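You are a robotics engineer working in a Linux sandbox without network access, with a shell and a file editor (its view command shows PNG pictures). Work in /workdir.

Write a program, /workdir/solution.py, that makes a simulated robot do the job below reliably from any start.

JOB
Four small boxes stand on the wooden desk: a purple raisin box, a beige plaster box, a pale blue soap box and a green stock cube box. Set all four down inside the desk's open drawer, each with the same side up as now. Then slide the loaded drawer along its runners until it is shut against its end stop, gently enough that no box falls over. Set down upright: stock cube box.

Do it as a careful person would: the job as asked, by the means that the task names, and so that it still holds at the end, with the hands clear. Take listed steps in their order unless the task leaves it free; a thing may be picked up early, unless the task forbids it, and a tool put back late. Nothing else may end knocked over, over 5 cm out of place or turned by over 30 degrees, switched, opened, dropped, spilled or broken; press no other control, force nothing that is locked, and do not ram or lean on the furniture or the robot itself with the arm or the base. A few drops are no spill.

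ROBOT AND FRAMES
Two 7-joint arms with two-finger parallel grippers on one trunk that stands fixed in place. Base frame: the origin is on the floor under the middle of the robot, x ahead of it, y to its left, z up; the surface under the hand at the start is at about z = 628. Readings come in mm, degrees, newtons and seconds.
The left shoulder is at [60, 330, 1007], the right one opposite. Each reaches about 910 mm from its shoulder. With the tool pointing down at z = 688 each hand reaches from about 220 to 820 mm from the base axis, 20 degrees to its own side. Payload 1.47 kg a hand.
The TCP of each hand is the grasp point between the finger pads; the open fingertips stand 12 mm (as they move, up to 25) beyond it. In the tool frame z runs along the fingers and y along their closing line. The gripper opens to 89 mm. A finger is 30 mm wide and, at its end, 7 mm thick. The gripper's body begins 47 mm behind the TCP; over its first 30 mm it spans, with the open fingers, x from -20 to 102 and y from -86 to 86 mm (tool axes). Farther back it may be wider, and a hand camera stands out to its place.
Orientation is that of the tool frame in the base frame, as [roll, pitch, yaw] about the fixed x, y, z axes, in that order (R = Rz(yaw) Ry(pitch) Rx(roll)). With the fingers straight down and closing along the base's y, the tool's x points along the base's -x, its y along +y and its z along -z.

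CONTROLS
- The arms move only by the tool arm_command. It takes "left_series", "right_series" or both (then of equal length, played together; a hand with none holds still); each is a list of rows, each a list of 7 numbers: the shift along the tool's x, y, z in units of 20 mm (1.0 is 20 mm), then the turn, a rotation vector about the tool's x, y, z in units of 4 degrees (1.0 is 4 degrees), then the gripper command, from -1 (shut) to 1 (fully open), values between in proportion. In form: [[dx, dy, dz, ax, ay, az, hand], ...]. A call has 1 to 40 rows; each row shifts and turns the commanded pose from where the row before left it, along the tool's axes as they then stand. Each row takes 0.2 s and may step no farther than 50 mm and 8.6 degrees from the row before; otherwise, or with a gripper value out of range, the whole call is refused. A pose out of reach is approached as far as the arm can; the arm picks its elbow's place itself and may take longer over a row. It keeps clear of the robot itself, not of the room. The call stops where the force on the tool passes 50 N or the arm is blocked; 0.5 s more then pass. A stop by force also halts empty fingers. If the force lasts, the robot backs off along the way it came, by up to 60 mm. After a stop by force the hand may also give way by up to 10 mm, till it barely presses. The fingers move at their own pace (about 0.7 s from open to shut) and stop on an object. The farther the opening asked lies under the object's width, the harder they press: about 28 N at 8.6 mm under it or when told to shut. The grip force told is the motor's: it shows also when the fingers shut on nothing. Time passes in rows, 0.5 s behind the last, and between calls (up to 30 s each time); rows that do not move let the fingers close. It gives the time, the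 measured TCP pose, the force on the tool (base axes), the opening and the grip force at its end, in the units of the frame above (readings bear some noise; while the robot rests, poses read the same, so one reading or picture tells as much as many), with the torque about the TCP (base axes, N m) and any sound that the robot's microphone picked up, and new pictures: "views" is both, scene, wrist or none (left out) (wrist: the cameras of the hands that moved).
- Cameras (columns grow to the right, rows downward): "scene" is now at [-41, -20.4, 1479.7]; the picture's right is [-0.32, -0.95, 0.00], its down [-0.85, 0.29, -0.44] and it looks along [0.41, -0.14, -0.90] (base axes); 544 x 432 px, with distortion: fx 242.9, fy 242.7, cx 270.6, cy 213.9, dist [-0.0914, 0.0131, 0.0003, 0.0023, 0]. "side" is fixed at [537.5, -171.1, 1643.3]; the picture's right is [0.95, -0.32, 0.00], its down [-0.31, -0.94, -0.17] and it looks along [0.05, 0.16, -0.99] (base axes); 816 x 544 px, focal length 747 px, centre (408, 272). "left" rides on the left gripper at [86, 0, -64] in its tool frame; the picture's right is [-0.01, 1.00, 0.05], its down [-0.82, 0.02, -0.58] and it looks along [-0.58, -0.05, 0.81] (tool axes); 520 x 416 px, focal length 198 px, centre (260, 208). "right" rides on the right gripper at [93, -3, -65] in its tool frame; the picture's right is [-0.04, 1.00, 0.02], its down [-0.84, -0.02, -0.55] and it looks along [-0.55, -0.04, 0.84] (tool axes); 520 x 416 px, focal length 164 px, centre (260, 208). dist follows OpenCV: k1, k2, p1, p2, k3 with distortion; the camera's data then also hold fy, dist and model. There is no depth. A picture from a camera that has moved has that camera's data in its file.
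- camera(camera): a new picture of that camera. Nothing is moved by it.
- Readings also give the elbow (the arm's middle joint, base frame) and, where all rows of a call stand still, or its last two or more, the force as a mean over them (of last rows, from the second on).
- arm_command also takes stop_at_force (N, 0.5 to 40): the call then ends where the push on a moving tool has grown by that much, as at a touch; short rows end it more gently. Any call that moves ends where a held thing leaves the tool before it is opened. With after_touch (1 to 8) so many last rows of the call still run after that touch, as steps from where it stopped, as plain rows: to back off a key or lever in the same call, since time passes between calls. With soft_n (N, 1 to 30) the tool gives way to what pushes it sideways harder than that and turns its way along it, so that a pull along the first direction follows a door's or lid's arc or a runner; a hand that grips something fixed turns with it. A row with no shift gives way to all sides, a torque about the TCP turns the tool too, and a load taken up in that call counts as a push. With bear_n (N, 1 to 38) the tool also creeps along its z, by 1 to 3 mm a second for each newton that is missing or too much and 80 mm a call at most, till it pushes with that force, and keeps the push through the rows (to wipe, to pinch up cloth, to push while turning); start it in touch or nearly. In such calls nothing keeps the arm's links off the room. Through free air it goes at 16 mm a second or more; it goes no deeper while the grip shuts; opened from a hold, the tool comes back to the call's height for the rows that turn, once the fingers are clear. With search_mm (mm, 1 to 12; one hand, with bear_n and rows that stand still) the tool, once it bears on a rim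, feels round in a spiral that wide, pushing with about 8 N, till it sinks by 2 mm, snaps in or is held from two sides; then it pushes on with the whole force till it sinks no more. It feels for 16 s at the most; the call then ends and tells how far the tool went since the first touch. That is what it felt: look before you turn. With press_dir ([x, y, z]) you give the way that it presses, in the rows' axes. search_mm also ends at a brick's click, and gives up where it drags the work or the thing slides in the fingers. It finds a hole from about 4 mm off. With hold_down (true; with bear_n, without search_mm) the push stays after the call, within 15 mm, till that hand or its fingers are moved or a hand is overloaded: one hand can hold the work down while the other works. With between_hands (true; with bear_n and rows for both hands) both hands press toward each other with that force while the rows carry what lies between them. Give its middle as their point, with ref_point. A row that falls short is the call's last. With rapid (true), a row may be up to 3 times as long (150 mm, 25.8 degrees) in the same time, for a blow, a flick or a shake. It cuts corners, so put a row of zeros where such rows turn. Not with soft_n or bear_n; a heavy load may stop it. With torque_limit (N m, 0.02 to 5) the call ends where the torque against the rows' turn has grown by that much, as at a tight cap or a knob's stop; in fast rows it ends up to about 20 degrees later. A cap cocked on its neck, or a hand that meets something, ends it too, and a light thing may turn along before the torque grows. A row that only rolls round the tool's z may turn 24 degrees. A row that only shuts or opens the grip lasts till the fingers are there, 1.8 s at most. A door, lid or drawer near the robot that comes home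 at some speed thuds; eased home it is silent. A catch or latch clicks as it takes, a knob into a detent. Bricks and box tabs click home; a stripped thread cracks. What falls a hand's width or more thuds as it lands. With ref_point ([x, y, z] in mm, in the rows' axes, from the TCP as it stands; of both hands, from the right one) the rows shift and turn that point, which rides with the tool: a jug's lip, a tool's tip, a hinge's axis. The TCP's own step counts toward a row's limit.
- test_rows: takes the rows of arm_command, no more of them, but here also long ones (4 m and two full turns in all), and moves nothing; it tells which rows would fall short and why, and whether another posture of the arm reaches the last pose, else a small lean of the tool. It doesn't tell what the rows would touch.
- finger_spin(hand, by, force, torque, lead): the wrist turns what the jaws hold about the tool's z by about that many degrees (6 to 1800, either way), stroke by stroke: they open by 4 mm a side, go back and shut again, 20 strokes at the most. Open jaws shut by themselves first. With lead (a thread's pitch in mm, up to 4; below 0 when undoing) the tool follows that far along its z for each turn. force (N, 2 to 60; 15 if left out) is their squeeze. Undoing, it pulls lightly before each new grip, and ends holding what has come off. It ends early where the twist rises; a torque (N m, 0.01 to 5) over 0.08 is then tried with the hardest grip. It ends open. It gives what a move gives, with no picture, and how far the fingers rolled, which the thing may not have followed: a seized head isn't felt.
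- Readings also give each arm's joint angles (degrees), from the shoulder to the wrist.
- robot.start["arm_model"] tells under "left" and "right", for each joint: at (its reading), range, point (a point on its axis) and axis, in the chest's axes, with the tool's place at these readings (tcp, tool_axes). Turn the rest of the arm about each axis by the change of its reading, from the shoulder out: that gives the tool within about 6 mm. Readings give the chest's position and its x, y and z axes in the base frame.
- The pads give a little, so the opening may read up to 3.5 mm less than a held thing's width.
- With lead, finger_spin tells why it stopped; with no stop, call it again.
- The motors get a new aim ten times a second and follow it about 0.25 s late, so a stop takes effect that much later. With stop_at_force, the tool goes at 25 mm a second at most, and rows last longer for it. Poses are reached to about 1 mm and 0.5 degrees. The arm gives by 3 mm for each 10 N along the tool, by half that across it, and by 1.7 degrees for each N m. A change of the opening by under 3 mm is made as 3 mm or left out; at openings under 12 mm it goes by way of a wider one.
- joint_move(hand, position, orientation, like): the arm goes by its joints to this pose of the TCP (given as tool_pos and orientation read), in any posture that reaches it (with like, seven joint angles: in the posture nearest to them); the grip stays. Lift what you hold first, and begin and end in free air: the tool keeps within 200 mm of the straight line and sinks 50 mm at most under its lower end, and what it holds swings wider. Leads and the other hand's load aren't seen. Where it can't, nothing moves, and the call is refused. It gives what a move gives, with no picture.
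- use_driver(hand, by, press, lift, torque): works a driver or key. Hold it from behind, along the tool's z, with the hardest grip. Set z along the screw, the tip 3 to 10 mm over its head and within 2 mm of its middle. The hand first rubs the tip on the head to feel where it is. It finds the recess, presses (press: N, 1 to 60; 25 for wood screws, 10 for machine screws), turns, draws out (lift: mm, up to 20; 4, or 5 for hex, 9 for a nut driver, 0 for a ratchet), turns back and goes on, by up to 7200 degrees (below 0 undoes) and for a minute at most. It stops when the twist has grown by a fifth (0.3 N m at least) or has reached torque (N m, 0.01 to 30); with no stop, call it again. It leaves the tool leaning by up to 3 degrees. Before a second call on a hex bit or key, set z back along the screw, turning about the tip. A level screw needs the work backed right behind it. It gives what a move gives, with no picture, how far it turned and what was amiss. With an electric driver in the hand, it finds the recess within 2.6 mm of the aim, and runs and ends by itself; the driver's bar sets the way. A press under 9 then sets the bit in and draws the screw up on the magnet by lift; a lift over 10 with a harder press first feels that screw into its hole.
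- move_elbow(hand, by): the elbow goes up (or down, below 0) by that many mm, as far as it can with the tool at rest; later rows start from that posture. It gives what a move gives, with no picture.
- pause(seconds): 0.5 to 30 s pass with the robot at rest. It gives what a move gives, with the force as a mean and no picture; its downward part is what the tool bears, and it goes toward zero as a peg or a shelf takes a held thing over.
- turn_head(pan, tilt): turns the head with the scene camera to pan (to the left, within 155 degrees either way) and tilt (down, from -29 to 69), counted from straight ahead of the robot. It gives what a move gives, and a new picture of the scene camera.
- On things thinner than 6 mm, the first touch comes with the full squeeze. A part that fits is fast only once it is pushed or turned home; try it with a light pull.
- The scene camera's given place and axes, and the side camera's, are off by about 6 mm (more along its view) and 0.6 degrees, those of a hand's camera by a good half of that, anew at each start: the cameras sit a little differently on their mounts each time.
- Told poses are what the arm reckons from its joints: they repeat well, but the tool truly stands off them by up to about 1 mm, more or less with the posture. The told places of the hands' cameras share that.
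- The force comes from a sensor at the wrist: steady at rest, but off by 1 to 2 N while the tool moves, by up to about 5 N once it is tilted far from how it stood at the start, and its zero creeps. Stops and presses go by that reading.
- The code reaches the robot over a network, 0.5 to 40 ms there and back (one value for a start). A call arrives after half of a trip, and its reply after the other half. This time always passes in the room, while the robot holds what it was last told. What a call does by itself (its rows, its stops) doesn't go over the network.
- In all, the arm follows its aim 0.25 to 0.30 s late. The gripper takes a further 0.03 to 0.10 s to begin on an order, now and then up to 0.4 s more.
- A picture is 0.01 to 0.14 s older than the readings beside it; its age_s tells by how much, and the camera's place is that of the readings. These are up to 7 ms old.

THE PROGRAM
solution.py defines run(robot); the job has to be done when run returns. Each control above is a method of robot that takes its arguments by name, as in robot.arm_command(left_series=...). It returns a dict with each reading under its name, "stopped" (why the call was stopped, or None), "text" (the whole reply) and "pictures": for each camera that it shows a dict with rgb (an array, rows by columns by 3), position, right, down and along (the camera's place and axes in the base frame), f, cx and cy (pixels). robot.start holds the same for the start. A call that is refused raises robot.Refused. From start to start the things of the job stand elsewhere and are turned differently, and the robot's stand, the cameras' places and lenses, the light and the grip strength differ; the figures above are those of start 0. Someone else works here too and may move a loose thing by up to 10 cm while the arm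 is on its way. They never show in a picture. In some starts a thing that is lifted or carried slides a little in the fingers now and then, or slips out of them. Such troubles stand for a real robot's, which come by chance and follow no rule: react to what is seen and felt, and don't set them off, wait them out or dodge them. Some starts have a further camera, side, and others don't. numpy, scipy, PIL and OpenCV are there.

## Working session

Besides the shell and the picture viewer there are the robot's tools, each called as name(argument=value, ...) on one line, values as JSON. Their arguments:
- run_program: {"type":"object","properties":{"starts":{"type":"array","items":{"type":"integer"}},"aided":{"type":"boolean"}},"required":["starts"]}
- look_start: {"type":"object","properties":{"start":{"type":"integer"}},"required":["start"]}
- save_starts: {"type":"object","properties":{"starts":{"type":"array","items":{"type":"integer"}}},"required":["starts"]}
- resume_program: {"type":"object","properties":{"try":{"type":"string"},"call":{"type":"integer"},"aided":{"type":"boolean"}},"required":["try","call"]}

Start 0 reads:
t: 0.0
left_tool_pos: [445.1, 126.2, 1045.9]
left_orientation: [-179.9, 0.1, -180.0]
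left_force: [0.0, 0.0, 0.0]
left_torque: [0.0, 0.0, 0.0]
left_finger_gap: 88.8
left_grip_force: 0.0
left_joint angles: [47.2, -9.0, -17.9, 113.3, -2.8, 75.2, -149.8]
left_elbow: [74.0, 337.9, 1303.8]
right_tool_pos: [398.9, -235.9, 1071.1]
right_orientation: [180.0, 0.0, 179.9]
right_force: [0.0, 0.0, 0.0]
right_torque: [0.0, 0.0, 0.0]
right_finger_gap: 88.8
right_grip_force: 0.1
right_joint angles: [64.3, -32.7, -36.3, 122.9, -18.8, 84.7, -145.6]
right_elbow: [34.9, -453.9, 1275.9]
chest position: [-0.1, -0.1, 1007.1]
chest axes: [[1.0, -0.0003, 0.0], [0.0003, 1.0, 0.0], [0.0, 0.0, 1.0]]
head pan, tilt: [-18.6, 64.1]
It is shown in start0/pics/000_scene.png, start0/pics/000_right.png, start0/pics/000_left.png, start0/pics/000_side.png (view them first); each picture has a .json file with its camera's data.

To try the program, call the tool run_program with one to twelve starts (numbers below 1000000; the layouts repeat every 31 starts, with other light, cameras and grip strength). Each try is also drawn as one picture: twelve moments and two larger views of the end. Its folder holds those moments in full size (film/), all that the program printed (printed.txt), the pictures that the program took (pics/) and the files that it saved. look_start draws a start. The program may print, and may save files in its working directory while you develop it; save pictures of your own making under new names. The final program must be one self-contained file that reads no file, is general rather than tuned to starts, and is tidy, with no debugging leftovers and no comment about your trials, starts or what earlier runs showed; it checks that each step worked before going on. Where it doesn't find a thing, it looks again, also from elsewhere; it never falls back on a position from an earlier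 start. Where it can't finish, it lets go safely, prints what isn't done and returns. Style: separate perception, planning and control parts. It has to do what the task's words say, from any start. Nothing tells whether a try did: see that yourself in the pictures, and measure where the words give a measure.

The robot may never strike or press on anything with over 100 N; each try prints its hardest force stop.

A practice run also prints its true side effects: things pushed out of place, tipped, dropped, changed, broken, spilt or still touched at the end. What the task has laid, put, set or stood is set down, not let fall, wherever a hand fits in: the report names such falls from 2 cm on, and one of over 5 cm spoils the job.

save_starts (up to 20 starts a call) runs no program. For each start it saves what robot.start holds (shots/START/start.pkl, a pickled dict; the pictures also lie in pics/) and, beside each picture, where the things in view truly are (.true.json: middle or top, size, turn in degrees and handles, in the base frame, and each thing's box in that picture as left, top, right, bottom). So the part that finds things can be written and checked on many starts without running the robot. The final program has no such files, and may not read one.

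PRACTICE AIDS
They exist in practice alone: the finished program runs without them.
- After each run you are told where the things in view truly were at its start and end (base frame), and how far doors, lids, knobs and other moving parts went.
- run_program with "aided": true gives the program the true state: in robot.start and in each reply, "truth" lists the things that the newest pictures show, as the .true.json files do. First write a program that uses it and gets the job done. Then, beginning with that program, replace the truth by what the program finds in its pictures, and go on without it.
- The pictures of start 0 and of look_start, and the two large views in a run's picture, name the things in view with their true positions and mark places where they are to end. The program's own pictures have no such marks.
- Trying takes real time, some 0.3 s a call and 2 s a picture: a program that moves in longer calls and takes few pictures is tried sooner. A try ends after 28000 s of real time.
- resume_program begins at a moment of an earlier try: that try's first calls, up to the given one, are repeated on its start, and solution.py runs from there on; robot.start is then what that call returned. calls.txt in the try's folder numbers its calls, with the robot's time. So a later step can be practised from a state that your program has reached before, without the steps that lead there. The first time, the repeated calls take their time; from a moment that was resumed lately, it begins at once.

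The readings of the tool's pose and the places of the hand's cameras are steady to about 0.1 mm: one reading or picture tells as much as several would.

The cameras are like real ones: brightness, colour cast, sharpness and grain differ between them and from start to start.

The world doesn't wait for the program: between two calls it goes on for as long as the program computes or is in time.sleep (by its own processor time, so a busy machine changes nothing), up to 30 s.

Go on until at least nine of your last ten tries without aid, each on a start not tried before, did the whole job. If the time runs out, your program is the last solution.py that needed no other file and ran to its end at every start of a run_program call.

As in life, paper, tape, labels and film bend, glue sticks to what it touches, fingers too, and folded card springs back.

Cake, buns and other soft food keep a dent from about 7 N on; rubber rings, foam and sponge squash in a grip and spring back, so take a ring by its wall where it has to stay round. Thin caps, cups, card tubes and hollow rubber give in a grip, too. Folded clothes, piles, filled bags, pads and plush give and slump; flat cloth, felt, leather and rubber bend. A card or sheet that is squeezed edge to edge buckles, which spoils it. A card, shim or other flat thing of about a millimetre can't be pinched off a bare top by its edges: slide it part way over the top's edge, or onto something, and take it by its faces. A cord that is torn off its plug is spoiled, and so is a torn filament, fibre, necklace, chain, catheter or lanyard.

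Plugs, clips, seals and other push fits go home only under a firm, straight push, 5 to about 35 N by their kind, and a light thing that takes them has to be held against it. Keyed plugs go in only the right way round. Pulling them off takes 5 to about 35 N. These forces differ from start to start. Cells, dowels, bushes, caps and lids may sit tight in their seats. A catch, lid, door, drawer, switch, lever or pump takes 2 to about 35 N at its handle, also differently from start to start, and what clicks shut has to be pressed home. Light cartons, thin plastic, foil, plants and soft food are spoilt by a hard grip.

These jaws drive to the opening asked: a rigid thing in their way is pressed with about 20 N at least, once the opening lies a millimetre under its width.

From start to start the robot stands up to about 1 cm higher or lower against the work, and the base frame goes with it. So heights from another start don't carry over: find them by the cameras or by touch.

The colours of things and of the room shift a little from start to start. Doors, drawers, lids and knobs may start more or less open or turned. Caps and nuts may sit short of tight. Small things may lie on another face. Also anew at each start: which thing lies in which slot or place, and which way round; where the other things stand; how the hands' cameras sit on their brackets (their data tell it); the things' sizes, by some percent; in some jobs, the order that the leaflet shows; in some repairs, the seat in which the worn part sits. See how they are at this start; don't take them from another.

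```bash
cd /workdir; ls -laR . | head -50; cat start0/pics/*.json; nproc; free -g; python3 -c "import cv2, scipy, numpy; print(cv2.__version__, scipy.__version__, numpy.__version__)"; pip list 2>/dev/null
```

```text
.:
total 16
drwxr-xr-x  4 agent agent 4096 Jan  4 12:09 .
drwxr-xr-x 22 root  root  4096 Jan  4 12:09 ..
drwxr-xr-x  2 agent agent 4096 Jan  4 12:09 pics
drwxr-xr-x  3 agent agent 4096 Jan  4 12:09 start0

./pics:
total 8
drwxr-xr-x 2 agent agent 4096 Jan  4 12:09 .
drwxr-xr-x 4 agent agent 4096 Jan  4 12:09 ..

./start0:
total 12
drwxr-xr-x 3 agent agent 4096 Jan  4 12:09 .
drwxr-xr-x 4 agent agent 4096 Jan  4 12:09 ..
drwxr-xr-x 2 agent agent 4096 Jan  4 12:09 pics

./start0/pics:
total 1720
drwxr-xr-x 2 agent agent   4096 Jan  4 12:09 .
drwxr-xr-x 3 agent agent   4096 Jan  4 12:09 ..
-rw-r--r-- 1 agent agent    197 Jan  1  1970 000_left.json
-rw-r--r-- 1 agent agent 352923 Jan  1  1970 000_left.png
-rw-r--r-- 1 agent agent    194 Jan  1  1970 000_right.json
-rw-r--r-- 1 agent agent 347454 Jan  1  1970 000_right.png
-rw-r--r-- 1 agent agent    275 Jan  1  1970 000_scene.json
-rw-r--r-- 1 agent agent 352766 Jan  1  1970 000_scene.png
-rw-r--r-- 1 agent agent    195 Jan  1  1970 000_side.json
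-rw-r--r-- 1 agent agent 674921 Jan  1  1970 000_side.png
{"position": [359.9, 126.7, 1108.9], "right": [0.0087, 0.9985, -0.0543], "down": [0.8142, 0.0245, 0.5802], "along": [0.5806, -0.0493, -0.8127], "f": 197.6, "cx": 260.0, "cy": 208.0, "age_s": 0.031}{"position": [306.4, -239.3, 1135.7], "right": [0.04, 0.999, -0.0176], "down": [0.8361, -0.0238, 0.548], "along": [0.547, -0.0367, -0.8363], "f": 163.6, "cx": 260.0, "cy": 208.0, "age_s": 0.023}{"position": [-41.0, -20.4, 1479.7], "right": [-0.3186, -0.9479, 0.0], "down": [-0.8525, 0.2866, -0.4371], "along": [0.4143, -0.1393, -0.8994], "f": 242.9, "cx": 270.6, "cy": 213.9, "fy": 242.7, "dist": [-0.0914, 0.0131, 0.0003, 0.0023, 0], "model": "radial", "age_s": 0.027}{"position": [537.5, -171.1, 1643.3], "right": [0.949, -0.3154, 0.0], "down": [-0.311, -0.9358, -0.1658], "along": [0.0523, 0.1573, -0.9862], "f": 747.3, "cx": 408.0, "cy": 272.0, "age_s": 0.028}2
               total        used        free      shared  buff/cache   available
Mem:               3           0           3           0           0           3
Swap:              0           0           0
4.12.0 1.16.1 2.3.5
```

View /workdir/start0/pics/000_scene.png

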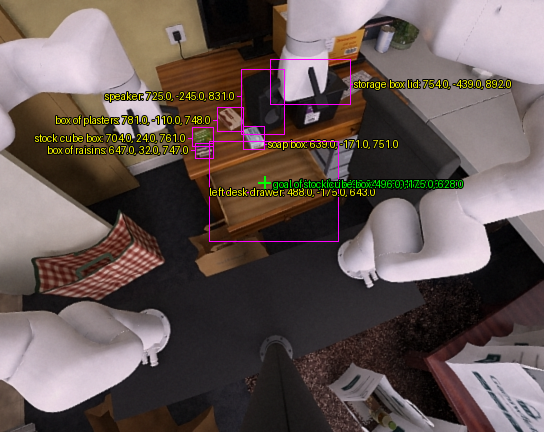

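View /workdir/start0/pics/000_side.png

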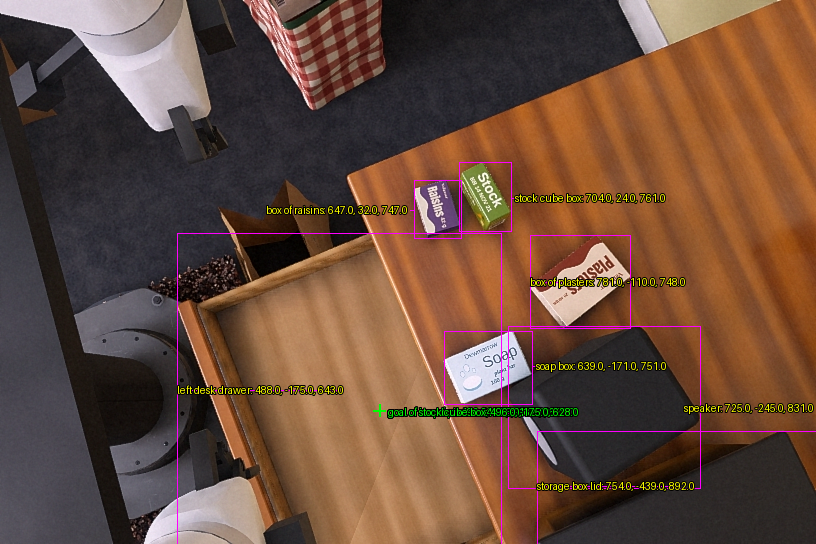

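View /workdir/start0/pics/000_left.png

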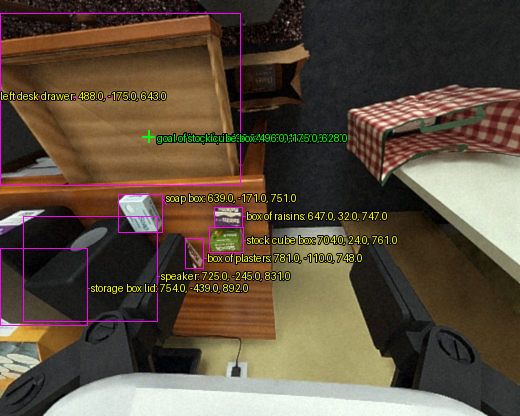

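View /workdir/start0/pics/000_right.png

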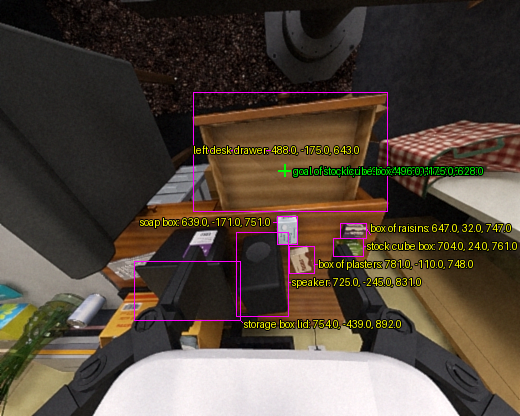

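save_starts(starts=[0,1,2,3,4,5,6,7,8,9,10,11,12,13,14,15,16,17,18,19])

```text
shots/0: start.pkl, pics/000_scene.true.json, pics/000_right.true.json, pics/000_left.true.json, pics/000_side.true.json
shots/1: start.pkl, pics/000_scene.true.json, pics/000_right.true.json, pics/000_left.true.json, pics/000_side.true.json
shots/2: start.pkl, pics/000_scene.true.json, pics/000_right.true.json, pics/000_left.true.json, pics/000_side.true.json
shots/3: start.pkl, pics/000_scene.true.json, pics/000_right.true.json, pics/000_left.true.json, pics/000_side.true.json
shots/4: start.pkl, pics/000_scene.true.json, pics/000_right.true.json, pics/000_left.true.json, pics/000_side.true.json
shots/5: start.pkl, pics/000_scene.true.json, pics/000_right.true.json, pics/000_left.true.json, pics/000_side.true.json
shots/6: start.pkl, pics/000_scene.true.json, pics/000_right.true.json, pics/000_left.true.json, pics/000_side.true.json
shots/7: start.pkl, pics/000_scene.true.json, pics/000_right.true.json, pics/000_left.true.json, pics/000_side.true.json
shots/8: start.pkl, pics/000_scene.true.json, pics/000_right.true.json, pics/000_left.true.json, pics/000_side.true.json
shots/9: start.pkl, pics/000_scene.true.json, pics/000_right.true.json, pics/000_left.true.json, pics/000_side.true.json
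shots/10: start.pkl, pics/000_scene.true.json, pics/000_right.true.json, pics/000_left.true.json, pics/000_side.true.json
shots/11: start.pkl, pics/000_scene.true.json, pics/000_right.true.json, pics/000_left.true.json, pics/000_side.true.json
shots/12: start.pkl, pics/000_scene.true.json, pics/000_right.true.json, pics/000_left.true.json, pics/000_side.true.json
shots/13: start.pkl, pics/000_scene.true.json, pics/000_right.true.json, pics/000_left.true.json, pics/000_side.true.json
shots/14: start.pkl, pics/000_scene.true.json, pics/000_right.true.json, pics/000_left.true.json, pics/000_side.true.json
shots/15: start.pkl, pics/000_scene.true.json, pics/000_right.true.json, pics/000_left.true.json, pics/000_side.true.json
shots/16: start.pkl, pics/000_scene.true.json, pics/000_right.true.json, pics/000_left.true.json, pics/000_side.true.json
shots/17: start.pkl, pics/000_scene.true.json, pics/000_right.true.json, pics/000_left.true.json, pics/000_side.true.json
shots/18: start.pkl, pics/000_scene.true.json, pics/000_right.true.json, pics/000_left.true.json, pics/000_side.true.json
shots/19: start.pkl, pics/000_scene.true.json, pics/000_right.true.json, pics/000_left.true.json, pics/000_side.true.json
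```

```bash
cd /workdir; ls shots/0 shots/0/pics; cat shots/0/pics/000_scene.true.json; echo; python3 -c "
import pickle
s=pickle.load(open('shots/0/start.pkl','rb'))
for k,v in s.items():
    if k=='pictures':
        for c,p in v.items():
            print(c,{a:(b if a!='rgb' else b.shape) for a,b in p.items()})
    else: print(k,repr(v))
"
```

```text
shots/0:
pics
start.pkl

shots/0/pics:
000_left.json
000_left.png
000_left.true.json
000_right.json
000_right.png
000_right.true.json
000_scene.json
000_scene.png
000_scene.true.json
000_side.json
000_side.png
000_side.true.json
{"time_s": 0.0, "things": [{"name": "box of raisins", "centre": [647.0, 32.0, 747.0], "size": [60.0, 42.0, 22.0], "yaw": -92.0, "tilt": 0, "foot_top_z": [736.0, 758.0], "box": [195, 143, 213, 158]}, {"name": "inside of the left desk drawer", "top": [496.0, -175.0, 628.0], "size": [376.0, 280.0], "yaw": -86.0}, {"name": "box of plasters", "centre": [781.0, -110.0, 748.0], "size": [100.0, 65.0, 25.0], "yaw": -161.0, "tilt": 0, "foot_top_z": [736.0, 761.0], "box": [217, 107, 243, 131]}, {"name": "soap box", "centre": [639.0, -171.0, 751.0], "size": [88.0, 56.0, 30.0], "yaw": 4.0, "tilt": 0, "foot_top_z": [736.0, 766.0], "box": [243, 126, 264, 149]}, {"name": "stock cube box", "centre": [704.0, 24.0, 761.0], "size": [70.0, 30.0, 50.0], "yaw": -81.0, "tilt": 0, "foot_top_z": [736.0, 786.0], "box": [192, 127, 213, 146]}, {"name": "left desk drawer", "centre": [488.0, -175.0, 643.0], "handles": [[293.0, -189.0, 661.0]], "moves": "slides", "axis": [-1.0, -0.07, 0.0], "now": 278.0, "shut_open": [0.0, 300.0], "box": [209, 141, 338, 241]}, {"name": "speaker", "centre": [725.0, -245.0, 831.0], "size": [110.0, 130.0, 190.0], "yaw": -78.0, "tilt": 0, "foot_top_z": [736.0, 926.0], "box": [241, 69, 284, 134]},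 {"name": "storage box lid", "centre": [754.0, -439.0, 892.0], "size": [212.0, 272.0, 12.0], "yaw": -86.0, "tilt": 0, "foot_top_z": [886.0, 898.0], "box": [270, 59, 350, 104]}]}
stopped None
text 't: 0.0\nleft_tool_pos: [445.1, 126.2, 1045.9]\nleft_orientation: [-179.9, 0.1, -180.0]\nleft_force: [0.0, 0.0, 0.0]\nleft_torque: [0.0, 0.0, 0.0]\nleft_finger_gap: 88.8\nleft_grip_force: 0.0\nleft_joint angles: [47.2, -9.0, -17.9, 113.3, -2.8, 75.2, -149.8]\nleft_elbow: [74.0, 337.9, 1303.8]\nright_tool_pos: [398.9, -235.9, 1071.1]\nright_orientation: [180.0, 0.0, 179.9]\nright_force: [0.0, 0.0, 0.0]\nright_torque: [0.0, 0.0, 0.0]\nright_finger_gap: 88.8\nright_grip_force: 0.1\nright_joint angles: [64.3, -32.7, -36.3, 122.9, -18.8, 84.7, -145.6]\nright_elbow: [34.9, -453.9, 1275.9]\nchest position: [-0.1, -0.1, 1007.1]\nchest axes: [[1.0, -0.0003, 0.0], [0.0003, 1.0, 0.0], [0.0, 0.0, 1.0]]\nhead pan, tilt: [-18.6, 64.1]'
t 0.0
left_tool_pos [445.1, 126.2, 1045.9]
left_orientation [-179.9, 0.1, -180.0]
left_force [0.0, 0.0, 0.0]
left_torque [0.0, 0.0, 0.0]
left_finger_gap 88.8
left_grip_force 0.0
left_joint angles [47.2, -9.0, -17.9, 113.3, -2.8, 75.2, -149.8]
left_elbow [74.0, 337.9, 1303.8]
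right_tool_pos [398.9, -235.9, 1071.1]
right_orientation [180.0, 0.0, 179.9]
right_force [0.0, 0.0, 0.0]
right_torque [0.0, 0.0, 0.0]
right_finger_gap 88.8
right_grip_force 0.1
right_joint angles [64.3, -32.7, -36.3, 122.9, -18.8, 84.7, -145.6]
right_elbow [34.9, -453.9, 1275.9]
chest position [-0.1, -0.1, 1007.1]
chest axes [[1.0, -0.0003, 0.0], [0.0003, 1.0, 0.0], [0.0, 0.0, 1.0]]
head pan, tilt [-18.6, 64.1]
scene {'position': array([ -41. ,  -20.4, 1479.7]), 'right': array([-0.3186, -0.9479,  0.    ]), 'down': array([-0.8525,  0.2866, -0.4371]), 'along': array([ 0.4143, -0.1393, -0.8994]), 'f': 242.9, 'cx': 270.6, 'cy': 213.9, 'fy': 242.7, 'dist': array([-0.0914,  0.0131,  0.0003,  0.0023,  0.    ]), 'model': 'radial', 'age_s': 0.027, 'rgb': (432, 544, 3)}
right {'position': array([ 306.4, -239.3, 1135.7]), 'right': array([ 0.04  ,  0.999 , -0.0176]), 'down': array([ 0.8361, -0.0238,  0.548 ]), 'along': array([ 0.547 , -0.0367, -0.8363]), 'f': 163.6, 'cx': 260.0, 'cy': 208.0, 'age_s': 0.023, 'rgb': (416, 520, 3)}
left {'position': array([ 359.9,  126.7, 1108.9]), 'right': array([ 0.0087,  0.9985, -0.0543]), 'down': array([0.8142, 0.0245, 0.5802]), 'along': array([ 0.5806, -0.0493, -0.8127]), 'f': 197.6, 'cx': 260.0, 'cy': 208.0, 'age_s': 0.031, 'rgb': (416, 520, 3)}
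side {'position': array([ 537.5, -171.1, 1643.3]), 'right': array([ 0.949 , -0.3154,  0.    ]), 'down': array([-0.311 , -0.9358, -0.1658]), 'along': array([ 0.0523,  0.1573, -0.9862]), 'f': 747.3, 'cx': 408.0, 'cy': 272.0, 'age_s': 0.028, 'rgb': (544, 816, 3)}
arm_model {'left': {'at': [47.18, -9.02, -17.87, 113.28, -2.79, 75.23, -149.77], 'range': [[-175.0, 175.0], [-116.0, 118.0], [-175.0, 175.0], [-3.0, 181.0], [-175.0, 175.0], [-95.0, 178.0], [-175.0, 175.0]], 'point': [[60.0, 330.0, 0.0], [60.0, 330.0, 0.0], [28.8, 363.7, 289.4], [74.1, 338.4, 297.2], [379.3, 165.1, 285.3], [379.3, 165.1, 285.3], [445.0, 126.6, 188.5]], 'axis': [[0.0, 0.0, -1.0], [0.7335, 0.6797, 0.0], [0.1066, -0.115, -0.9876], [0.492, 0.8692, -0.0481], [-0.8358, 0.4871, 0.2533], [0.5033, 0.8641, -0.001], [-0.001, 0.0017, 1.0]], 'slides': [False, False, False, False, False, False, False], 'tcp': [445.2, 126.4, 38.7], 'tool_axes': [[-1.0, -0.0001, -0.001], [-0.0001, 1.0, -0.0017], [0.001, -0.0017, -1.0]]}, 'right': {'at': [64.27, -32.73, -36.32, 122.94, -18.78, 84.68, -145.58], 'range': [[-175.0, 175.0], [-116.0, 118.0], [-175.0, 175.0], [-3.0, 181.0], [-175.0, 175.0], [-95.0, 178.0], [-175.0, 175.0]], 'point': [[60.0, -330.0, 0.0], [60.0, -330.0, 0.0], [-8.8, -472.7, 246.5], [34.7, -454.1, 269.4], [336.0, -278.6, 310.9], [336.0, -278.6, 310.9], [398.8, -235.7, 214.0]], 'axis': [[0.0, 0.0, 1.0], [-0.9009, 0.4341, 0.0], [-0.2347, -0.487, 0.8413], [-0.5095, 0.7986, 0.3202], [0.8223, 0.5615, -0.0919], [-0.5639, 0.8258, -0.0003], [0.0009, 0.0003, -1.0]], 'slides': [False, False, False, False, False, False, False], 'tcp': [399.0, -235.7, 64.2], 'tool_axes': [[-1.0, 0.0016, -0.0009], [0.0016, 1.0, 0.0003], [0.0009, 0.0003, -1.0]]}}
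```

save_starts(starts=[20,21,22,23,24,25,26,27,28,29,30,31,32,33,34,35,36,37,38,39])

```text
shots/20: start.pkl, pics/000_scene.true.json, pics/000_right.true.json, pics/000_left.true.json, pics/000_side.true.json
shots/21: start.pkl, pics/000_scene.true.json, pics/000_right.true.json, pics/000_left.true.json, pics/000_side.true.json
shots/22: start.pkl, pics/000_scene.true.json, pics/000_right.true.json, pics/000_left.true.json, pics/000_side.true.json
shots/23: start.pkl, pics/000_scene.true.json, pics/000_right.true.json, pics/000_left.true.json, pics/000_side.true.json
shots/24: start.pkl, pics/000_scene.true.json, pics/000_right.true.json, pics/000_left.true.json, pics/000_side.true.json
shots/25: start.pkl, pics/000_scene.true.json, pics/000_right.true.json, pics/000_left.true.json, pics/000_side.true.json
shots/26: start.pkl, pics/000_scene.true.json, pics/000_right.true.json, pics/000_left.true.json, pics/000_side.true.json
shots/27: start.pkl, pics/000_scene.true.json, pics/000_right.true.json, pics/000_left.true.json, pics/000_side.true.json
shots/28: start.pkl, pics/000_scene.true.json, pics/000_right.true.json, pics/000_left.true.json, pics/000_side.true.json
shots/29: start.pkl, pics/000_scene.true.json, pics/000_right.true.json, pics/000_left.true.json, pics/000_side.true.json
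shots/30: start.pkl, pics/000_scene.true.json, pics/000_right.true.json, pics/000_left.true.json, pics/000_side.true.json
shots/31: start.pkl, pics/000_scene.true.json, pics/000_right.true.json, pics/000_left.true.json, pics/000_side.true.json
shots/32: start.pkl, pics/000_scene.true.json, pics/000_right.true.json, pics/000_left.true.json, pics/000_side.true.json
shots/33: start.pkl, pics/000_scene.true.json, pics/000_right.true.json, pics/000_left.true.json, pics/000_side.true.json
shots/34: start.pkl, pics/000_scene.true.json, pics/000_right.true.json, pics/000_left.true.json, pics/000_side.true.json
shots/35: start.pkl, pics/000_scene.true.json, pics/000_right.true.json, pics/000_left.true.json, pics/000_side.true.json
shots/36: start.pkl, pics/000_scene.true.json, pics/000_right.true.json, pics/000_left.true.json, pics/000_side.true.json
shots/37: start.pkl, pics/000_scene.true.json, pics/000_right.true.json, pics/000_left.true.json, pics/000_side.true.json
shots/38: start.pkl, pics/000_scene.true.json, pics/000_right.true.json, pics/000_left.true.json, pics/000_side.true.json
shots/39: start.pkl, pics/000_scene.true.json, pics/000_right.true.json, pics/000_left.true.json, pics/000_side.true.json
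```

```bash
cd /workdir; cat > summ.py <<'E'
import pickle,json,glob,sys,os
for n in sorted(int(os.path.basename(p)) for p in glob.glob('shots/*')):
    s=pickle.load(open(f'shots/{n}/start.pkl','rb'))
    th={}
    for f in glob.glob(f'shots/{n}/pics/*.true.json'):
        for t in json.load(open(f))['things']: th[t['name']]=t
    print('==',n,list(s['pictures']),[round(p['f']) for p in s['pictures'].values()],s['left_tool_pos'],s['right_tool_pos'],s['head pan, tilt'])
    for k,t in sorted(th.items()):
        print('   ',k[:16].ljust(16),*[ (f"{v}") for a,v in t.items() if a not in('name','box','moves','tilt')], t.get('tilt') or '')
E
python3 summ.py | sed 's/\.0//g' | head -230
```

```text
== 0 ['scene', 'right', 'left', 'side'] [243, 164, 198, 747] [445.1, 126.2, 1045.9] [398.9, -235.9, 1071.1] [-18.6, 64.1]
    box of plasters  [781, -110, 748] [100, 65, 25] -161 [736, 761] 
    box of raisins   [647, 32, 747] [60, 42, 22] -92 [736, 758] 
    inside of the le [496, -175, 628] [376, 280] -86 
    left desk drawer [488, -175, 643] [[293, -189, 661]] [-1, -07, 0] 278 [0, 300] 
    soap box         [639, -171, 751] [88, 56, 30] 4 [736, 766] 
    speaker          [725, -245, 831] [110, 130, 190] -78 [736, 926] 
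    stock cube box   [704, 24, 761] [70, 30, 50] -81 [736, 786] 
    storage box lid  [754, -439, 892] [212, 272, 12] -86 [886, 898] 
== 1 ['scene', 'right', 'left', 'side'] [225, 202, 188, 747] [366.1, 539.3, 1062.9] [387.5, 55.1, 1054.4] [17.9, 53.5]
    box of plasters  [730, 604, 747] [100, 65, 25] 45 [735, 760] 
    box of raisins   [628, 657, 746] [60, 42, 22] 7 [735, 757] 
    inside of the le [503, 347, 627] [376, 280] -50 
    left desk drawer [497, 341, 642] [[347, 216, 660]] [-0.77, -0.64, 0] 274.8 [0, 300] 
    soap box         [618, 472, 750] [88, 56, 30] 44 [735, 765] 
    speaker          [728, 427, 830] [110, 130, 190] -37 [735, 925] 
    stock cube box   [533, 646, 760] [70, 30, 50] 101 [735, 785] 
== 2 ['scene', 'right', 'left', 'side'] [287, 191, 196, 747] [452.2, 97.3, 971.7] [562, -342.8, 1023.8] [-3.2, 59.2]
    box of plasters  [739, -54, 753] [100, 65, 25] -177 [740, 765] 
    box of raisins   [598, 6, 751] [60, 42, 22] 179 [740, 762] 
    inside of the le [525, -155, 632] [376, 280] -88 
    left desk drawer [517, -155, 647] [[321, -161, 665]] [-1, -03, 0] 211.2 [0, 300] 
    sealed water cup [930, -512, 907] [73, 73, 83] -88 [866, 949] 
    soap box         [601, -160, 755] [88, 56, 30] 2 [740, 770] 
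    speaker          [684, -240, 835] [110, 130, 190] -83 [740, 930] 
    stock cube box   [728, 56, 765] [70, 30, 50] -148 [740, 790] 
    storage box      [705, -432, 815] [200, 260, 150] -88 [740, 890] 
    storage box lid  [705, -432, 896] [212, 272, 12] -88 [890, 902] 
== 3 ['scene', 'right', 'left', 'side'] [240, 163, 167, 581] [461.4, -29.2, 994.5] [412.6, -490.6, 1024.5] [-57.3, 41.2]
    box of plasters  [763, -591, 759] [100, 65, 25] -38 [747, 772] 
    box of raisins   [578, -454, 758] [60, 42, 22] 114 [747, 769] 
    inside of the le [475, -692, 639] [376, 280] -85 
    left desk drawer [466, -693, 654] [[272, -711, 672]] [-1, -0.1, 0] 229.1 [0, 300] 
    living room door [642, 283, 1028] [[713, 328, 1029]] [-0.98, -0.18, 0] [669, 248, 1027] -0 [0, 40] 
    soap box         [570, -608, 762] [88, 56, 30] 57 [747, 777] 
    speaker          [654, -765, 842] [110, 130, 190] -83 [747, 937] 
    stock cube box   [734, -447, 772] [70, 30, 50] -117 [747, 797] 
== 4 ['scene', 'right', 'left', 'side'] [256, 202, 183, 747] [430.9, 459.1, 1053.1] [462.5, 8.6, 1028.3] [30.1, 45.3]
    box of plasters  [477, 629, 750] [100, 65, 25] 54 [737, 762] 
    box of raisins   [416, 700, 748] [60, 42, 22] -110 [737, 759] 
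    inside of the le [514, 432, 630] [376, 280] -38 
    left desk drawer [509, 425, 644] [[387, 272, 663]] [-0.62, -0.79, 0] 267 [0, 300] 
    soap box         [601, 531, 752] [88, 56, 30] 52 [737, 767] 
    speaker          [713, 544, 832] [110, 130, 190] -30 [737, 927] 
    stock cube box   [563, 747, 762] [70, 30, 50] 170 [737, 787] 
== 5 ['scene', 'right', 'left', 'side'] [282, 166, 192, 645] [462.3, -25.6, 1082.6] [449.2, -456.9, 1035.6] [-5.2, 48.6]
    box of plasters  [693, -213, 760] [100, 65, 25] -140 [747, 772] 
    box of raisins   [662, -69, 758] [60, 42, 22] 25 [747, 769] 
    inside of the le [683, -393, 639] [376, 280] -48 
    left desk drawer [677, -399, 654] [[532, -529, 672]] [-0.74, -0.67, 0] 266.6 [0, 300] 
    soap box         [765, -287, 762] [88, 56, 30] 41 [747, 777] 
    stock cube box   [839, -145, 772] [70, 30, 50] 66 [747, 797] 
== 6 ['scene', 'right', 'left', 'side'] [258, 171, 174, 747] [384.2, -75.8, 1082.6] [333.6, -518, 1077.6] [-47, 51.4]
    box of plasters  [758, -667, 759] [100, 65, 25] 172 [746, 771] 
    box of raisins   [741, -509, 757] [60, 42, 22] -173 [746, 768] 
    inside of the le [454, -732, 638] [376, 280] -85 
    left desk drawer [446, -733, 653] [[251, -748, 671]] [-1, -08, 0] 224.2 [0, 300] 
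    living room door [633, 240, 1027] [[705, 283, 1028]] [-0.99, -0.17, 0] [659, 204, 1026] -0 [0, 40] 
    soap box         [595, -628, 761] [88, 56, 30] 26 [746, 776] 
    stock cube box   [610, -507, 771] [70, 30, 50] -48 [746, 796] 
== 7 ['scene', 'right', 'left', 'side'] [300, 185, 174, 747] [404.2, 527.8, 1071.6] [458.1, 62.8, 992.2] [49.2, 46.2]
    box of plasters  [654, 703, 748] [100, 65, 25] -38 [736, 761] 
    box of raisins   [479, 786, 747] [60, 42, 22] -63 [736, 758] 
    inside of the le [489, 455, 628] [376, 280] -42 
    left desk drawer [484, 448, 643] [[354, 302, 661]] [-0.66, -0.75, 0] 228.8 [0, 300] 
    soap box         [557, 520, 751] [88, 56, 30] 48 [736, 766] 
    speaker          [673, 523, 831] [110, 130, 190] -41 [736, 926] 
    stock cube box   [462, 658, 761] [70, 30, 50] 40 [736, 786] 
== 8 ['scene', 'right', 'left', 'side'] [302, 165, 164, 652] [394.8, 549.6, 1044.9] [400.2, -232.5, 1047.4] [2.9, 44.5]
    box of plasters  [712, -119, 761] [100, 65, 25] -27 [748, 773] 
    box of raisins   [751, 150, 759] [60, 42, 22] 88 [748, 770] 
    inside of the le [783, -216, 640] [376, 280] -38 
    left desk drawer [778, -223, 655] [[656, -376, 674]] [-0.62, -0.78, 0] 200 [0, 300] 
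    living room door [179, 558, 1029] [[196, 640, 1031]] [-0.55, -0.83, 0] [223, 553, 1028] -0 [0, 40] 
    soap box         [829, -170, 763] [88, 56, 30] 52 [748, 778] 
    stock cube box   [817, 37, 773] [70, 30, 50] 163 [748, 798] 
== 9 ['scene', 'right', 'left', 'side'] [267, 199, 202, 529] [462.8, -6.5, 1038.1] [420.9, -483.3, 1071.6] [-41.1, 43.2]
    box of plasters  [665, -704, 758] [100, 65, 25] 165 [745, 770] 
    box of raisins   [425, -559, 756] [60, 42, 22] 103 [745, 767] 
    inside of the le [365, -747, 637] [376, 280] -93 
    left desk drawer [356, -747, 652] [[161, -738, 670]] [-1, 05, 0] 206.3 [0, 300] 
    living room door [647, 195, 1026] [[723, 229, 1027]] [-1, -04, 0] [668, 157, 1025] -0 [0, 40] 
    soap box         [500, -668, 760] [88, 56, 30] 91 [745, 775] 
    speaker          [514, -828, 810] [110, 130, 190] -88 [745, 875] 90
    stock cube box   [602, -561, 770] [70, 30, 50] 106 [745, 795] 
== 10 ['scene', 'right', 'left', 'side'] [228, 184, 171, 747] [438.6, 148.5, 1061] [579.8, -256.2, 981.1] [-17.6, 53.9]
    box of plasters  [637, 141, 752] [100, 65, 25] -169 [739, 764] 
    box of raisins   [806, -34, 750] [60, 42, 22] 115 [739, 761] 
    inside of the le [486, -90, 631] [376, 280] -89 
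    left desk drawer [478, -90, 646] [[283, -93, 664]] [-1, -02, 0] 294.1 [0, 300] 
    sealed water cup [970, -450, 906] [73, 73, 83] -89 [865, 948] 
    soap box         [677, -25, 754] [88, 56, 30] 86 [739, 769] 
    speaker          [717, -164, 834] [110, 130, 190] -104 [739, 929] 
    stock cube box   [767, 66, 764] [70, 30, 50] 140 [739, 789] 
    storage box      [745, -367, 814] [200, 260, 150] -89 [739, 889] 
    storage box lid  [745, -367, 895] [212, 272, 12] -89 [889, 901] 
== 11 ['scene', 'right', 'left', 'side'] [318, 183, 164, 747] [394.6, 504.4, 1084.2] [462.7, 0.6, 1031.9] [24.2, 45.5]
    box of plasters  [678, 406, 761] [100, 65, 25] 87 [749, 774] 
    box of raisins   [565, 637, 760] [60, 42, 22] -106 [749, 771] 
    inside of the le [742, 313, 641] [376, 280] -4 
    left desk drawer [741, 304, 656] [[726, 109, 674]] [-08, -1, 0] 226.3 [0, 300] 
    soap box         [756, 403, 764] [88, 56, 30] 86 [749, 779] 
    stock cube box   [610, 533, 774] [70, 30, 50] 37 [749, 799] 
== 12 ['scene', 'right', 'left', 'side'] [251, 177, 168, 687] [470.1, 253.2, 998.3] [464, -165, 1040.4] [-3.5, 47.6]
    box of plasters  [881, 59, 747] [100, 65, 25] 175 [735, 760] 
    box of raisins   [714, 206, 746] [60, 42, 22] 33 [735, 757] 
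    inside of the le [633, -31, 627] [376, 280] -86 
    left desk drawer [624, -32, 641] [[429, -46, 660]] [-1, -07, 0] 247.2 [0, 300] 
    soap box         [712, 53, 750] [88, 56, 30] 102 [735, 765] 
    speaker          [823, -94, 800] [110, 130, 190] -72 [735, 865] 90
    stock cube box   [866, 210, 760] [70, 30, 50] 35 [735, 785] 
    storage box lid  [859, -298, 891] [212, 272, 12] -86 [885, 897] 
== 13 ['scene', 'right', 'left', 'side'] [234, 204, 187, 747] [420.3, 193.5, 1041.3] [411.2, -212.4, 1071.4] [7.9, 49]
    box of plasters  [711, 21, 752] [100, 65, 25] -2 [740, 765] 
    box of raisins   [829, -52, 751] [60, 42, 22] -159 [740, 762] 
    inside of the le [578, -78, 632] [376, 280] -92 
    left desk drawer [570, -77, 647] [[374, -72, 665]] [-1, 03, 0] 255.3 [0, 300] 
    soap box         [698, -88, 755] [88, 56, 30] -2 [740, 770] 
    speaker          [783, -173, 835] [110, 130, 190] -87 [740, 930] 
    stock cube box   [757, 132, 765] [70, 30, 50] 83 [740, 790] 
    storage box lid  [785, -366, 896] [212, 272, 12] -92 [890, 902] 
== 14 ['scene', 'right', 'left', 'side'] [305, 168, 191, 731] [471.7, 250.2, 968.4] [440.6, -141.1, 984] [20, 41.9]
    box of plasters  [907, 271, 752] [100, 65, 25] -139 [740, 765] 
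    box of raisins   [670, 185, 751] [60, 42, 22] 27 [740, 762] 
    inside of the le [769, -14, 632] [376, 280] -48 
    left desk drawer [763, -20, 647] [[617, -150, 665]] [-0.75, -0.66, 0] 224.6 [0, 300] 
    soap box         [813, 17, 755] [88, 56, 30] -46 [740, 770] 
    stock cube box   [797, 168, 765] [70, 30, 50] 13 [740, 790] 
== 15 ['scene', 'right', 'left', 'side'] [256, 184, 170, 747] [353.3, 498.9, 1008.7] [455.8, 79.4, 1036.5] [22.7, 62]
    box of plasters  [665, 602, 756] [100, 65, 25] -71 [744, 769] 
    box of raisins   [430, 594, 755] [60, 42, 22] -30 [744, 766] 
    inside of the le [483, 319, 636] [376, 280] -43 
    left desk drawer [478, 313, 651] [[344, 171, 669]] [-0.69, -0.73, 0] 275.6 [0, 300] 
    soap box         [585, 417, 759] [88, 56, 30] 47 [744, 774] 
    speaker          [698, 420, 839] [110, 130, 190] -35 [744, 934] 
    stock cube box   [564, 556, 769] [70, 30, 50] 109 [744, 794] 
== 16 ['scene', 'right', 'left', 'side'] [236, 177, 170, 747] [350.8, 605.4, 1034] [473.1, -248.1, 964.8] [-7, 46.8]
    box of plasters  [723, 45, 744] [100, 65, 25] -139 [732, 757] 
    box of raisins   [675, 184, 743] [60, 42, 22] -35 [732, 754] 
    inside of the le [609, -58, 624] [376, 280] -89 
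    left desk drawer [601, -58, 638] [[406, -59, 657]] [-1, -01, 0] 228.5 [0, 300] 
    soap box         [703, -64, 747] [88, 56, 30] 1 [732, 762] 
    speaker          [787, -143, 827] [110, 130, 190] -81 [732, 922] 
    stock cube box   [844, 40, 757] [70, 30, 50] -119 [732, 782] 
    storage box      [800, -338, 807] [200, 260, 150] -89 [732, 882] 
    storage box lid  [800, -338, 888] [212, 272, 12] -89 [882, 894] 
== 17 ['scene', 'right', 'left', 'side'] [276, 204, 203, 747] [376, 404.8, 1078] [456, 80.6, 971.7] [38.4, 53.4]
    box of plasters  [514, 554, 755] [100, 65, 25] -74 [742, 767] 
    box of raisins   [370, 600, 753] [60, 42, 22] 113 [742, 764] 
    inside of the le [482, 343, 634] [376, 280] -42 
    left desk drawer [476, 337, 649] [[346, 191, 667]] [-0.67, -0.75, 0] 288.6 [0, 300] 
    soap box         [590, 453, 757] [88, 56, 30] 48 [742, 772] 
    speaker          [703, 459, 837] [110, 130, 190] -34 [742, 932] 
    stock cube box   [570, 660, 767] [70, 30, 50] -179 [742, 792] 
== 18 ['scene', 'right', 'left', 'side'] [273, 196, 169, 747] [454.6, 662.8, 1035] [473.4, -235, 982.3] [2.9, 53]
    box of plasters  [618, 12, 756] [100, 65, 25] -26 [744, 769] 
    box of raisins   [762, 133, 755] [60, 42, 22] -90 [744, 766] 
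    inside of the le [484, -101, 636] [376, 280] -95 
    left desk drawer [475, -101, 650] [[281, -83, 669]] [-1, 09, 0] 235.1 [0, 300] 
    living room door [835, 825, 1024] [[913, 856, 1026]] [-1, 0, 0] [855, 786, 1024] -0 [0, 40] 
    soap box         [571, -84, 759] [88, 56, 30] 175 [744, 774] 
    speaker          [646, -200, 839] [110, 130, 190] -92 [744, 934] 
    stock cube box   [782, 30, 769] [70, 30, 50] -146 [744, 794] 
    storage box      [652, -400, 819] [200, 260, 150] -95 [744, 894] 
    storage box lid  [652, -400, 900] [212, 272, 12] -95 [894, 906] 
== 19 ['scene', 'right', 'left', 'side'] [321, 206, 188, 747] [483.9, 99.7, 1032.6] [518.7, -343.5, 971] [-27.4, 56.1]
    box of plasters  [737, 14, 745] [100, 65, 25] -53 [732, 757] 
    box of raisins   [579, -84, 743] [60, 42, 22] -80 [732, 754] 
    inside of the le [426, -164, 624] [376, 280] -94 
    left desk drawer [418, -163, 639] [[223, -149, 657]] [-1, 07, 0] 277 [0, 300] 
    sealed water cup [858, -565, 899] [73, 73, 83] -94 [858, 941] 
    soap box         [567, -181, 747] [88, 56, 30] -4 [732, 762] 
    speaker          [645, -268, 827] [110, 130, 190] -90 [732, 922] 
    stock cube box   [709, -128, 757] [70, 30, 50] -162 [732, 782] 
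    storage box      [642, -462, 807] [200, 260, 150] -94 [732, 882] 
    storage box lid  [642, -462, 888] [212, 272, 12] -94 [882, 894] 
== 20 ['scene', 'right', 'left', 'side'] [250, 198, 189, 747] [436.6, 155.5, 1013.3] [395.8, -239.3, 1066] [1.9, 56.6]
    box of plasters  [772, -43, 757] [100, 65, 25] -118 [744, 769] 
    box of raisins   [612, 77, 755] [60, 42, 22] -69 [744, 766] 
    inside of the le [558, -113, 636] [376, 280] -89 
    left desk drawer [550, -113, 651] [[355, -117, 669]] [-1, -02, 0] 200 [0, 300] 
    soap box         [664, -52, 759] [88, 56, 30] -99 [744, 774] 
    speaker          [707, -193, 839] [110, 130, 190] -82 [744, 934] 
    stock cube box   [710, 112, 769] [70, 30, 50] -169 [744, 794] 
    storage box      [723, -392, 819] [200, 260, 150] -89 [744, 894] 
    storage box lid  [723, -392, 900] [212, 272, 12] -89 [894, 906] 
== 21 ['scene', 'right', 'left', 'side'] [311, 179, 176, 714] [448.8, 113.8, 1058.2] [368, -279.9, 1082.4] [-21.6, 42.8]
    box of plasters  [826, -146, 759] [100, 65, 25] 135 [746, 771] 
    box of raisins   [893, -71, 757] [60, 42, 22] -160 [746, 768] 
    inside of the le [798, -286, 638] [376, 280] -49 
    left desk drawer [792, -291, 653] [[645, -420, 672]] [-0.75, -0.66, 0] 232.9 [0, 300] 
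    soap box         [877, -227, 761] [88, 56, 30] 41 [746, 776] 
    stock cube box   [766, -49, 771] [70, 30, 50] 49 [746, 796] 
== 22 ['scene', 'right', 'left', 'side'] [242, 181, 184, 631] [395, 442, 1059.1] [460.9, 48.8, 1045] [13, 48]
    box of plasters  [611, 435, 760] [100, 65, 25] -91 [748, 773] 
    box of raisins   [690, 543, 759] [60, 42, 22] 20 [748, 770] 
    inside of the le [736, 228, 640] [376, 280] -1 
    left desk drawer [735, 219, 655] [[732, 24, 673]] [-02, -1, 0] 292.2 [0, 300] 
    soap box         [745, 385, 763] [88, 56, 30] 89 [748, 778] 
    stock cube box   [512, 462, 773] [70, 30, 50] -31 [748, 798] 
== 23 ['scene', 'right', 'left', 'side'] [250, 183, 181, 682] [423.9, 185.8, 1041.1] [428.6, -173, 1050.8] [-15.1, 58.2]
    box of plasters  [699, 46, 756] [100, 65, 25] 48 [744, 769] 
    box of raisins   [763, 125, 755] [60, 42, 22] 67 [744, 766] 
    inside of the le [651, -101, 636] [376, 280] -46 
    left desk drawer [645, -107, 651] [[505, -243, 669]] [-0.72, -0.7, 0] 200 [0, 300] 
    soap box         [703, -61, 759] [88, 56, 30] 44 [744, 774] 
    stock cube box   [595, 102, 769] [70, 30, 50] 151 [744, 794] 
== 24 ['scene', 'right', 'left', 'side'] [288, 196, 175, 726] [443, 132.7, 1012.8] [420.7, -192.8, 1019.2] [-20.3, 54.3]
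    box of plasters  [776, 83, 756] [100, 65, 25] 72 [744, 769] 
    box of raisins   [683, 85, 755] [60, 42, 22] -88 [744, 766] 
    inside of the le [503, -116, 636] [376, 280] -90 
    left desk drawer [495, -116, 650] [[300, -116, 669]] [-1, 0, 0] 256.3 [0, 300] 
    soap box         [625, -123, 759] [88, 56, 30] 0 [744, 774] 
    speaker          [705, -202, 809] [110, 130, 190] -82 [744, 874] 90
    stock cube box   [728, -84, 769] [70, 30, 50] -78 [744, 794] 
    storage box      [720, -397, 819] [200, 260, 150] -90 [744, 894] 
    storage box lid  [720, -397, 900] [212, 272, 12] -90 [894, 906] 
== 25 ['scene', 'right', 'left', 'side'] [296, 200, 183, 649] [302.8, 460.5, 1031.6] [456.4, 76.6, 980.6] [20.1, 51.5]
    box of plasters  [675, 493, 760] [100, 65, 25] 22 [748, 773] 
    box of raisins   [517, 519, 759] [60, 42, 22] -18 [748, 770] 
    inside of the le [781, 384, 640] [376, 280] 7 
    left desk drawer [781, 376, 655] [[804, 182, 673]] [0.11, -0.99, 0] 279.7 [0, 300] 
    soap box         [771, 529, 763] [88, 56, 30] 97 [748, 778] 
    stock cube box   [606, 605, 773] [70, 30, 50] 64 [748, 798] 
== 26 ['scene', 'right', 'left', 'side'] [305, 184, 174, 747] [543.8, 226.7, 974] [473.5, -190, 972.9] [-1.6, 54]
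    box of plasters  [798, 44, 748] [100, 65, 25] 80 [736, 761] 
    box of raisins   [670, 190, 747] [60, 42, 22] -162 [736, 758] 
    inside of the le [534, -21, 628] [376, 280] -86 
    left desk drawer [525, -22, 643] [[330, -35, 661]] [-1, -07, 0] 294.2 [0, 300] 
    soap box         [695, 27, 751] [88, 56, 30] -83 [736, 766] 
```

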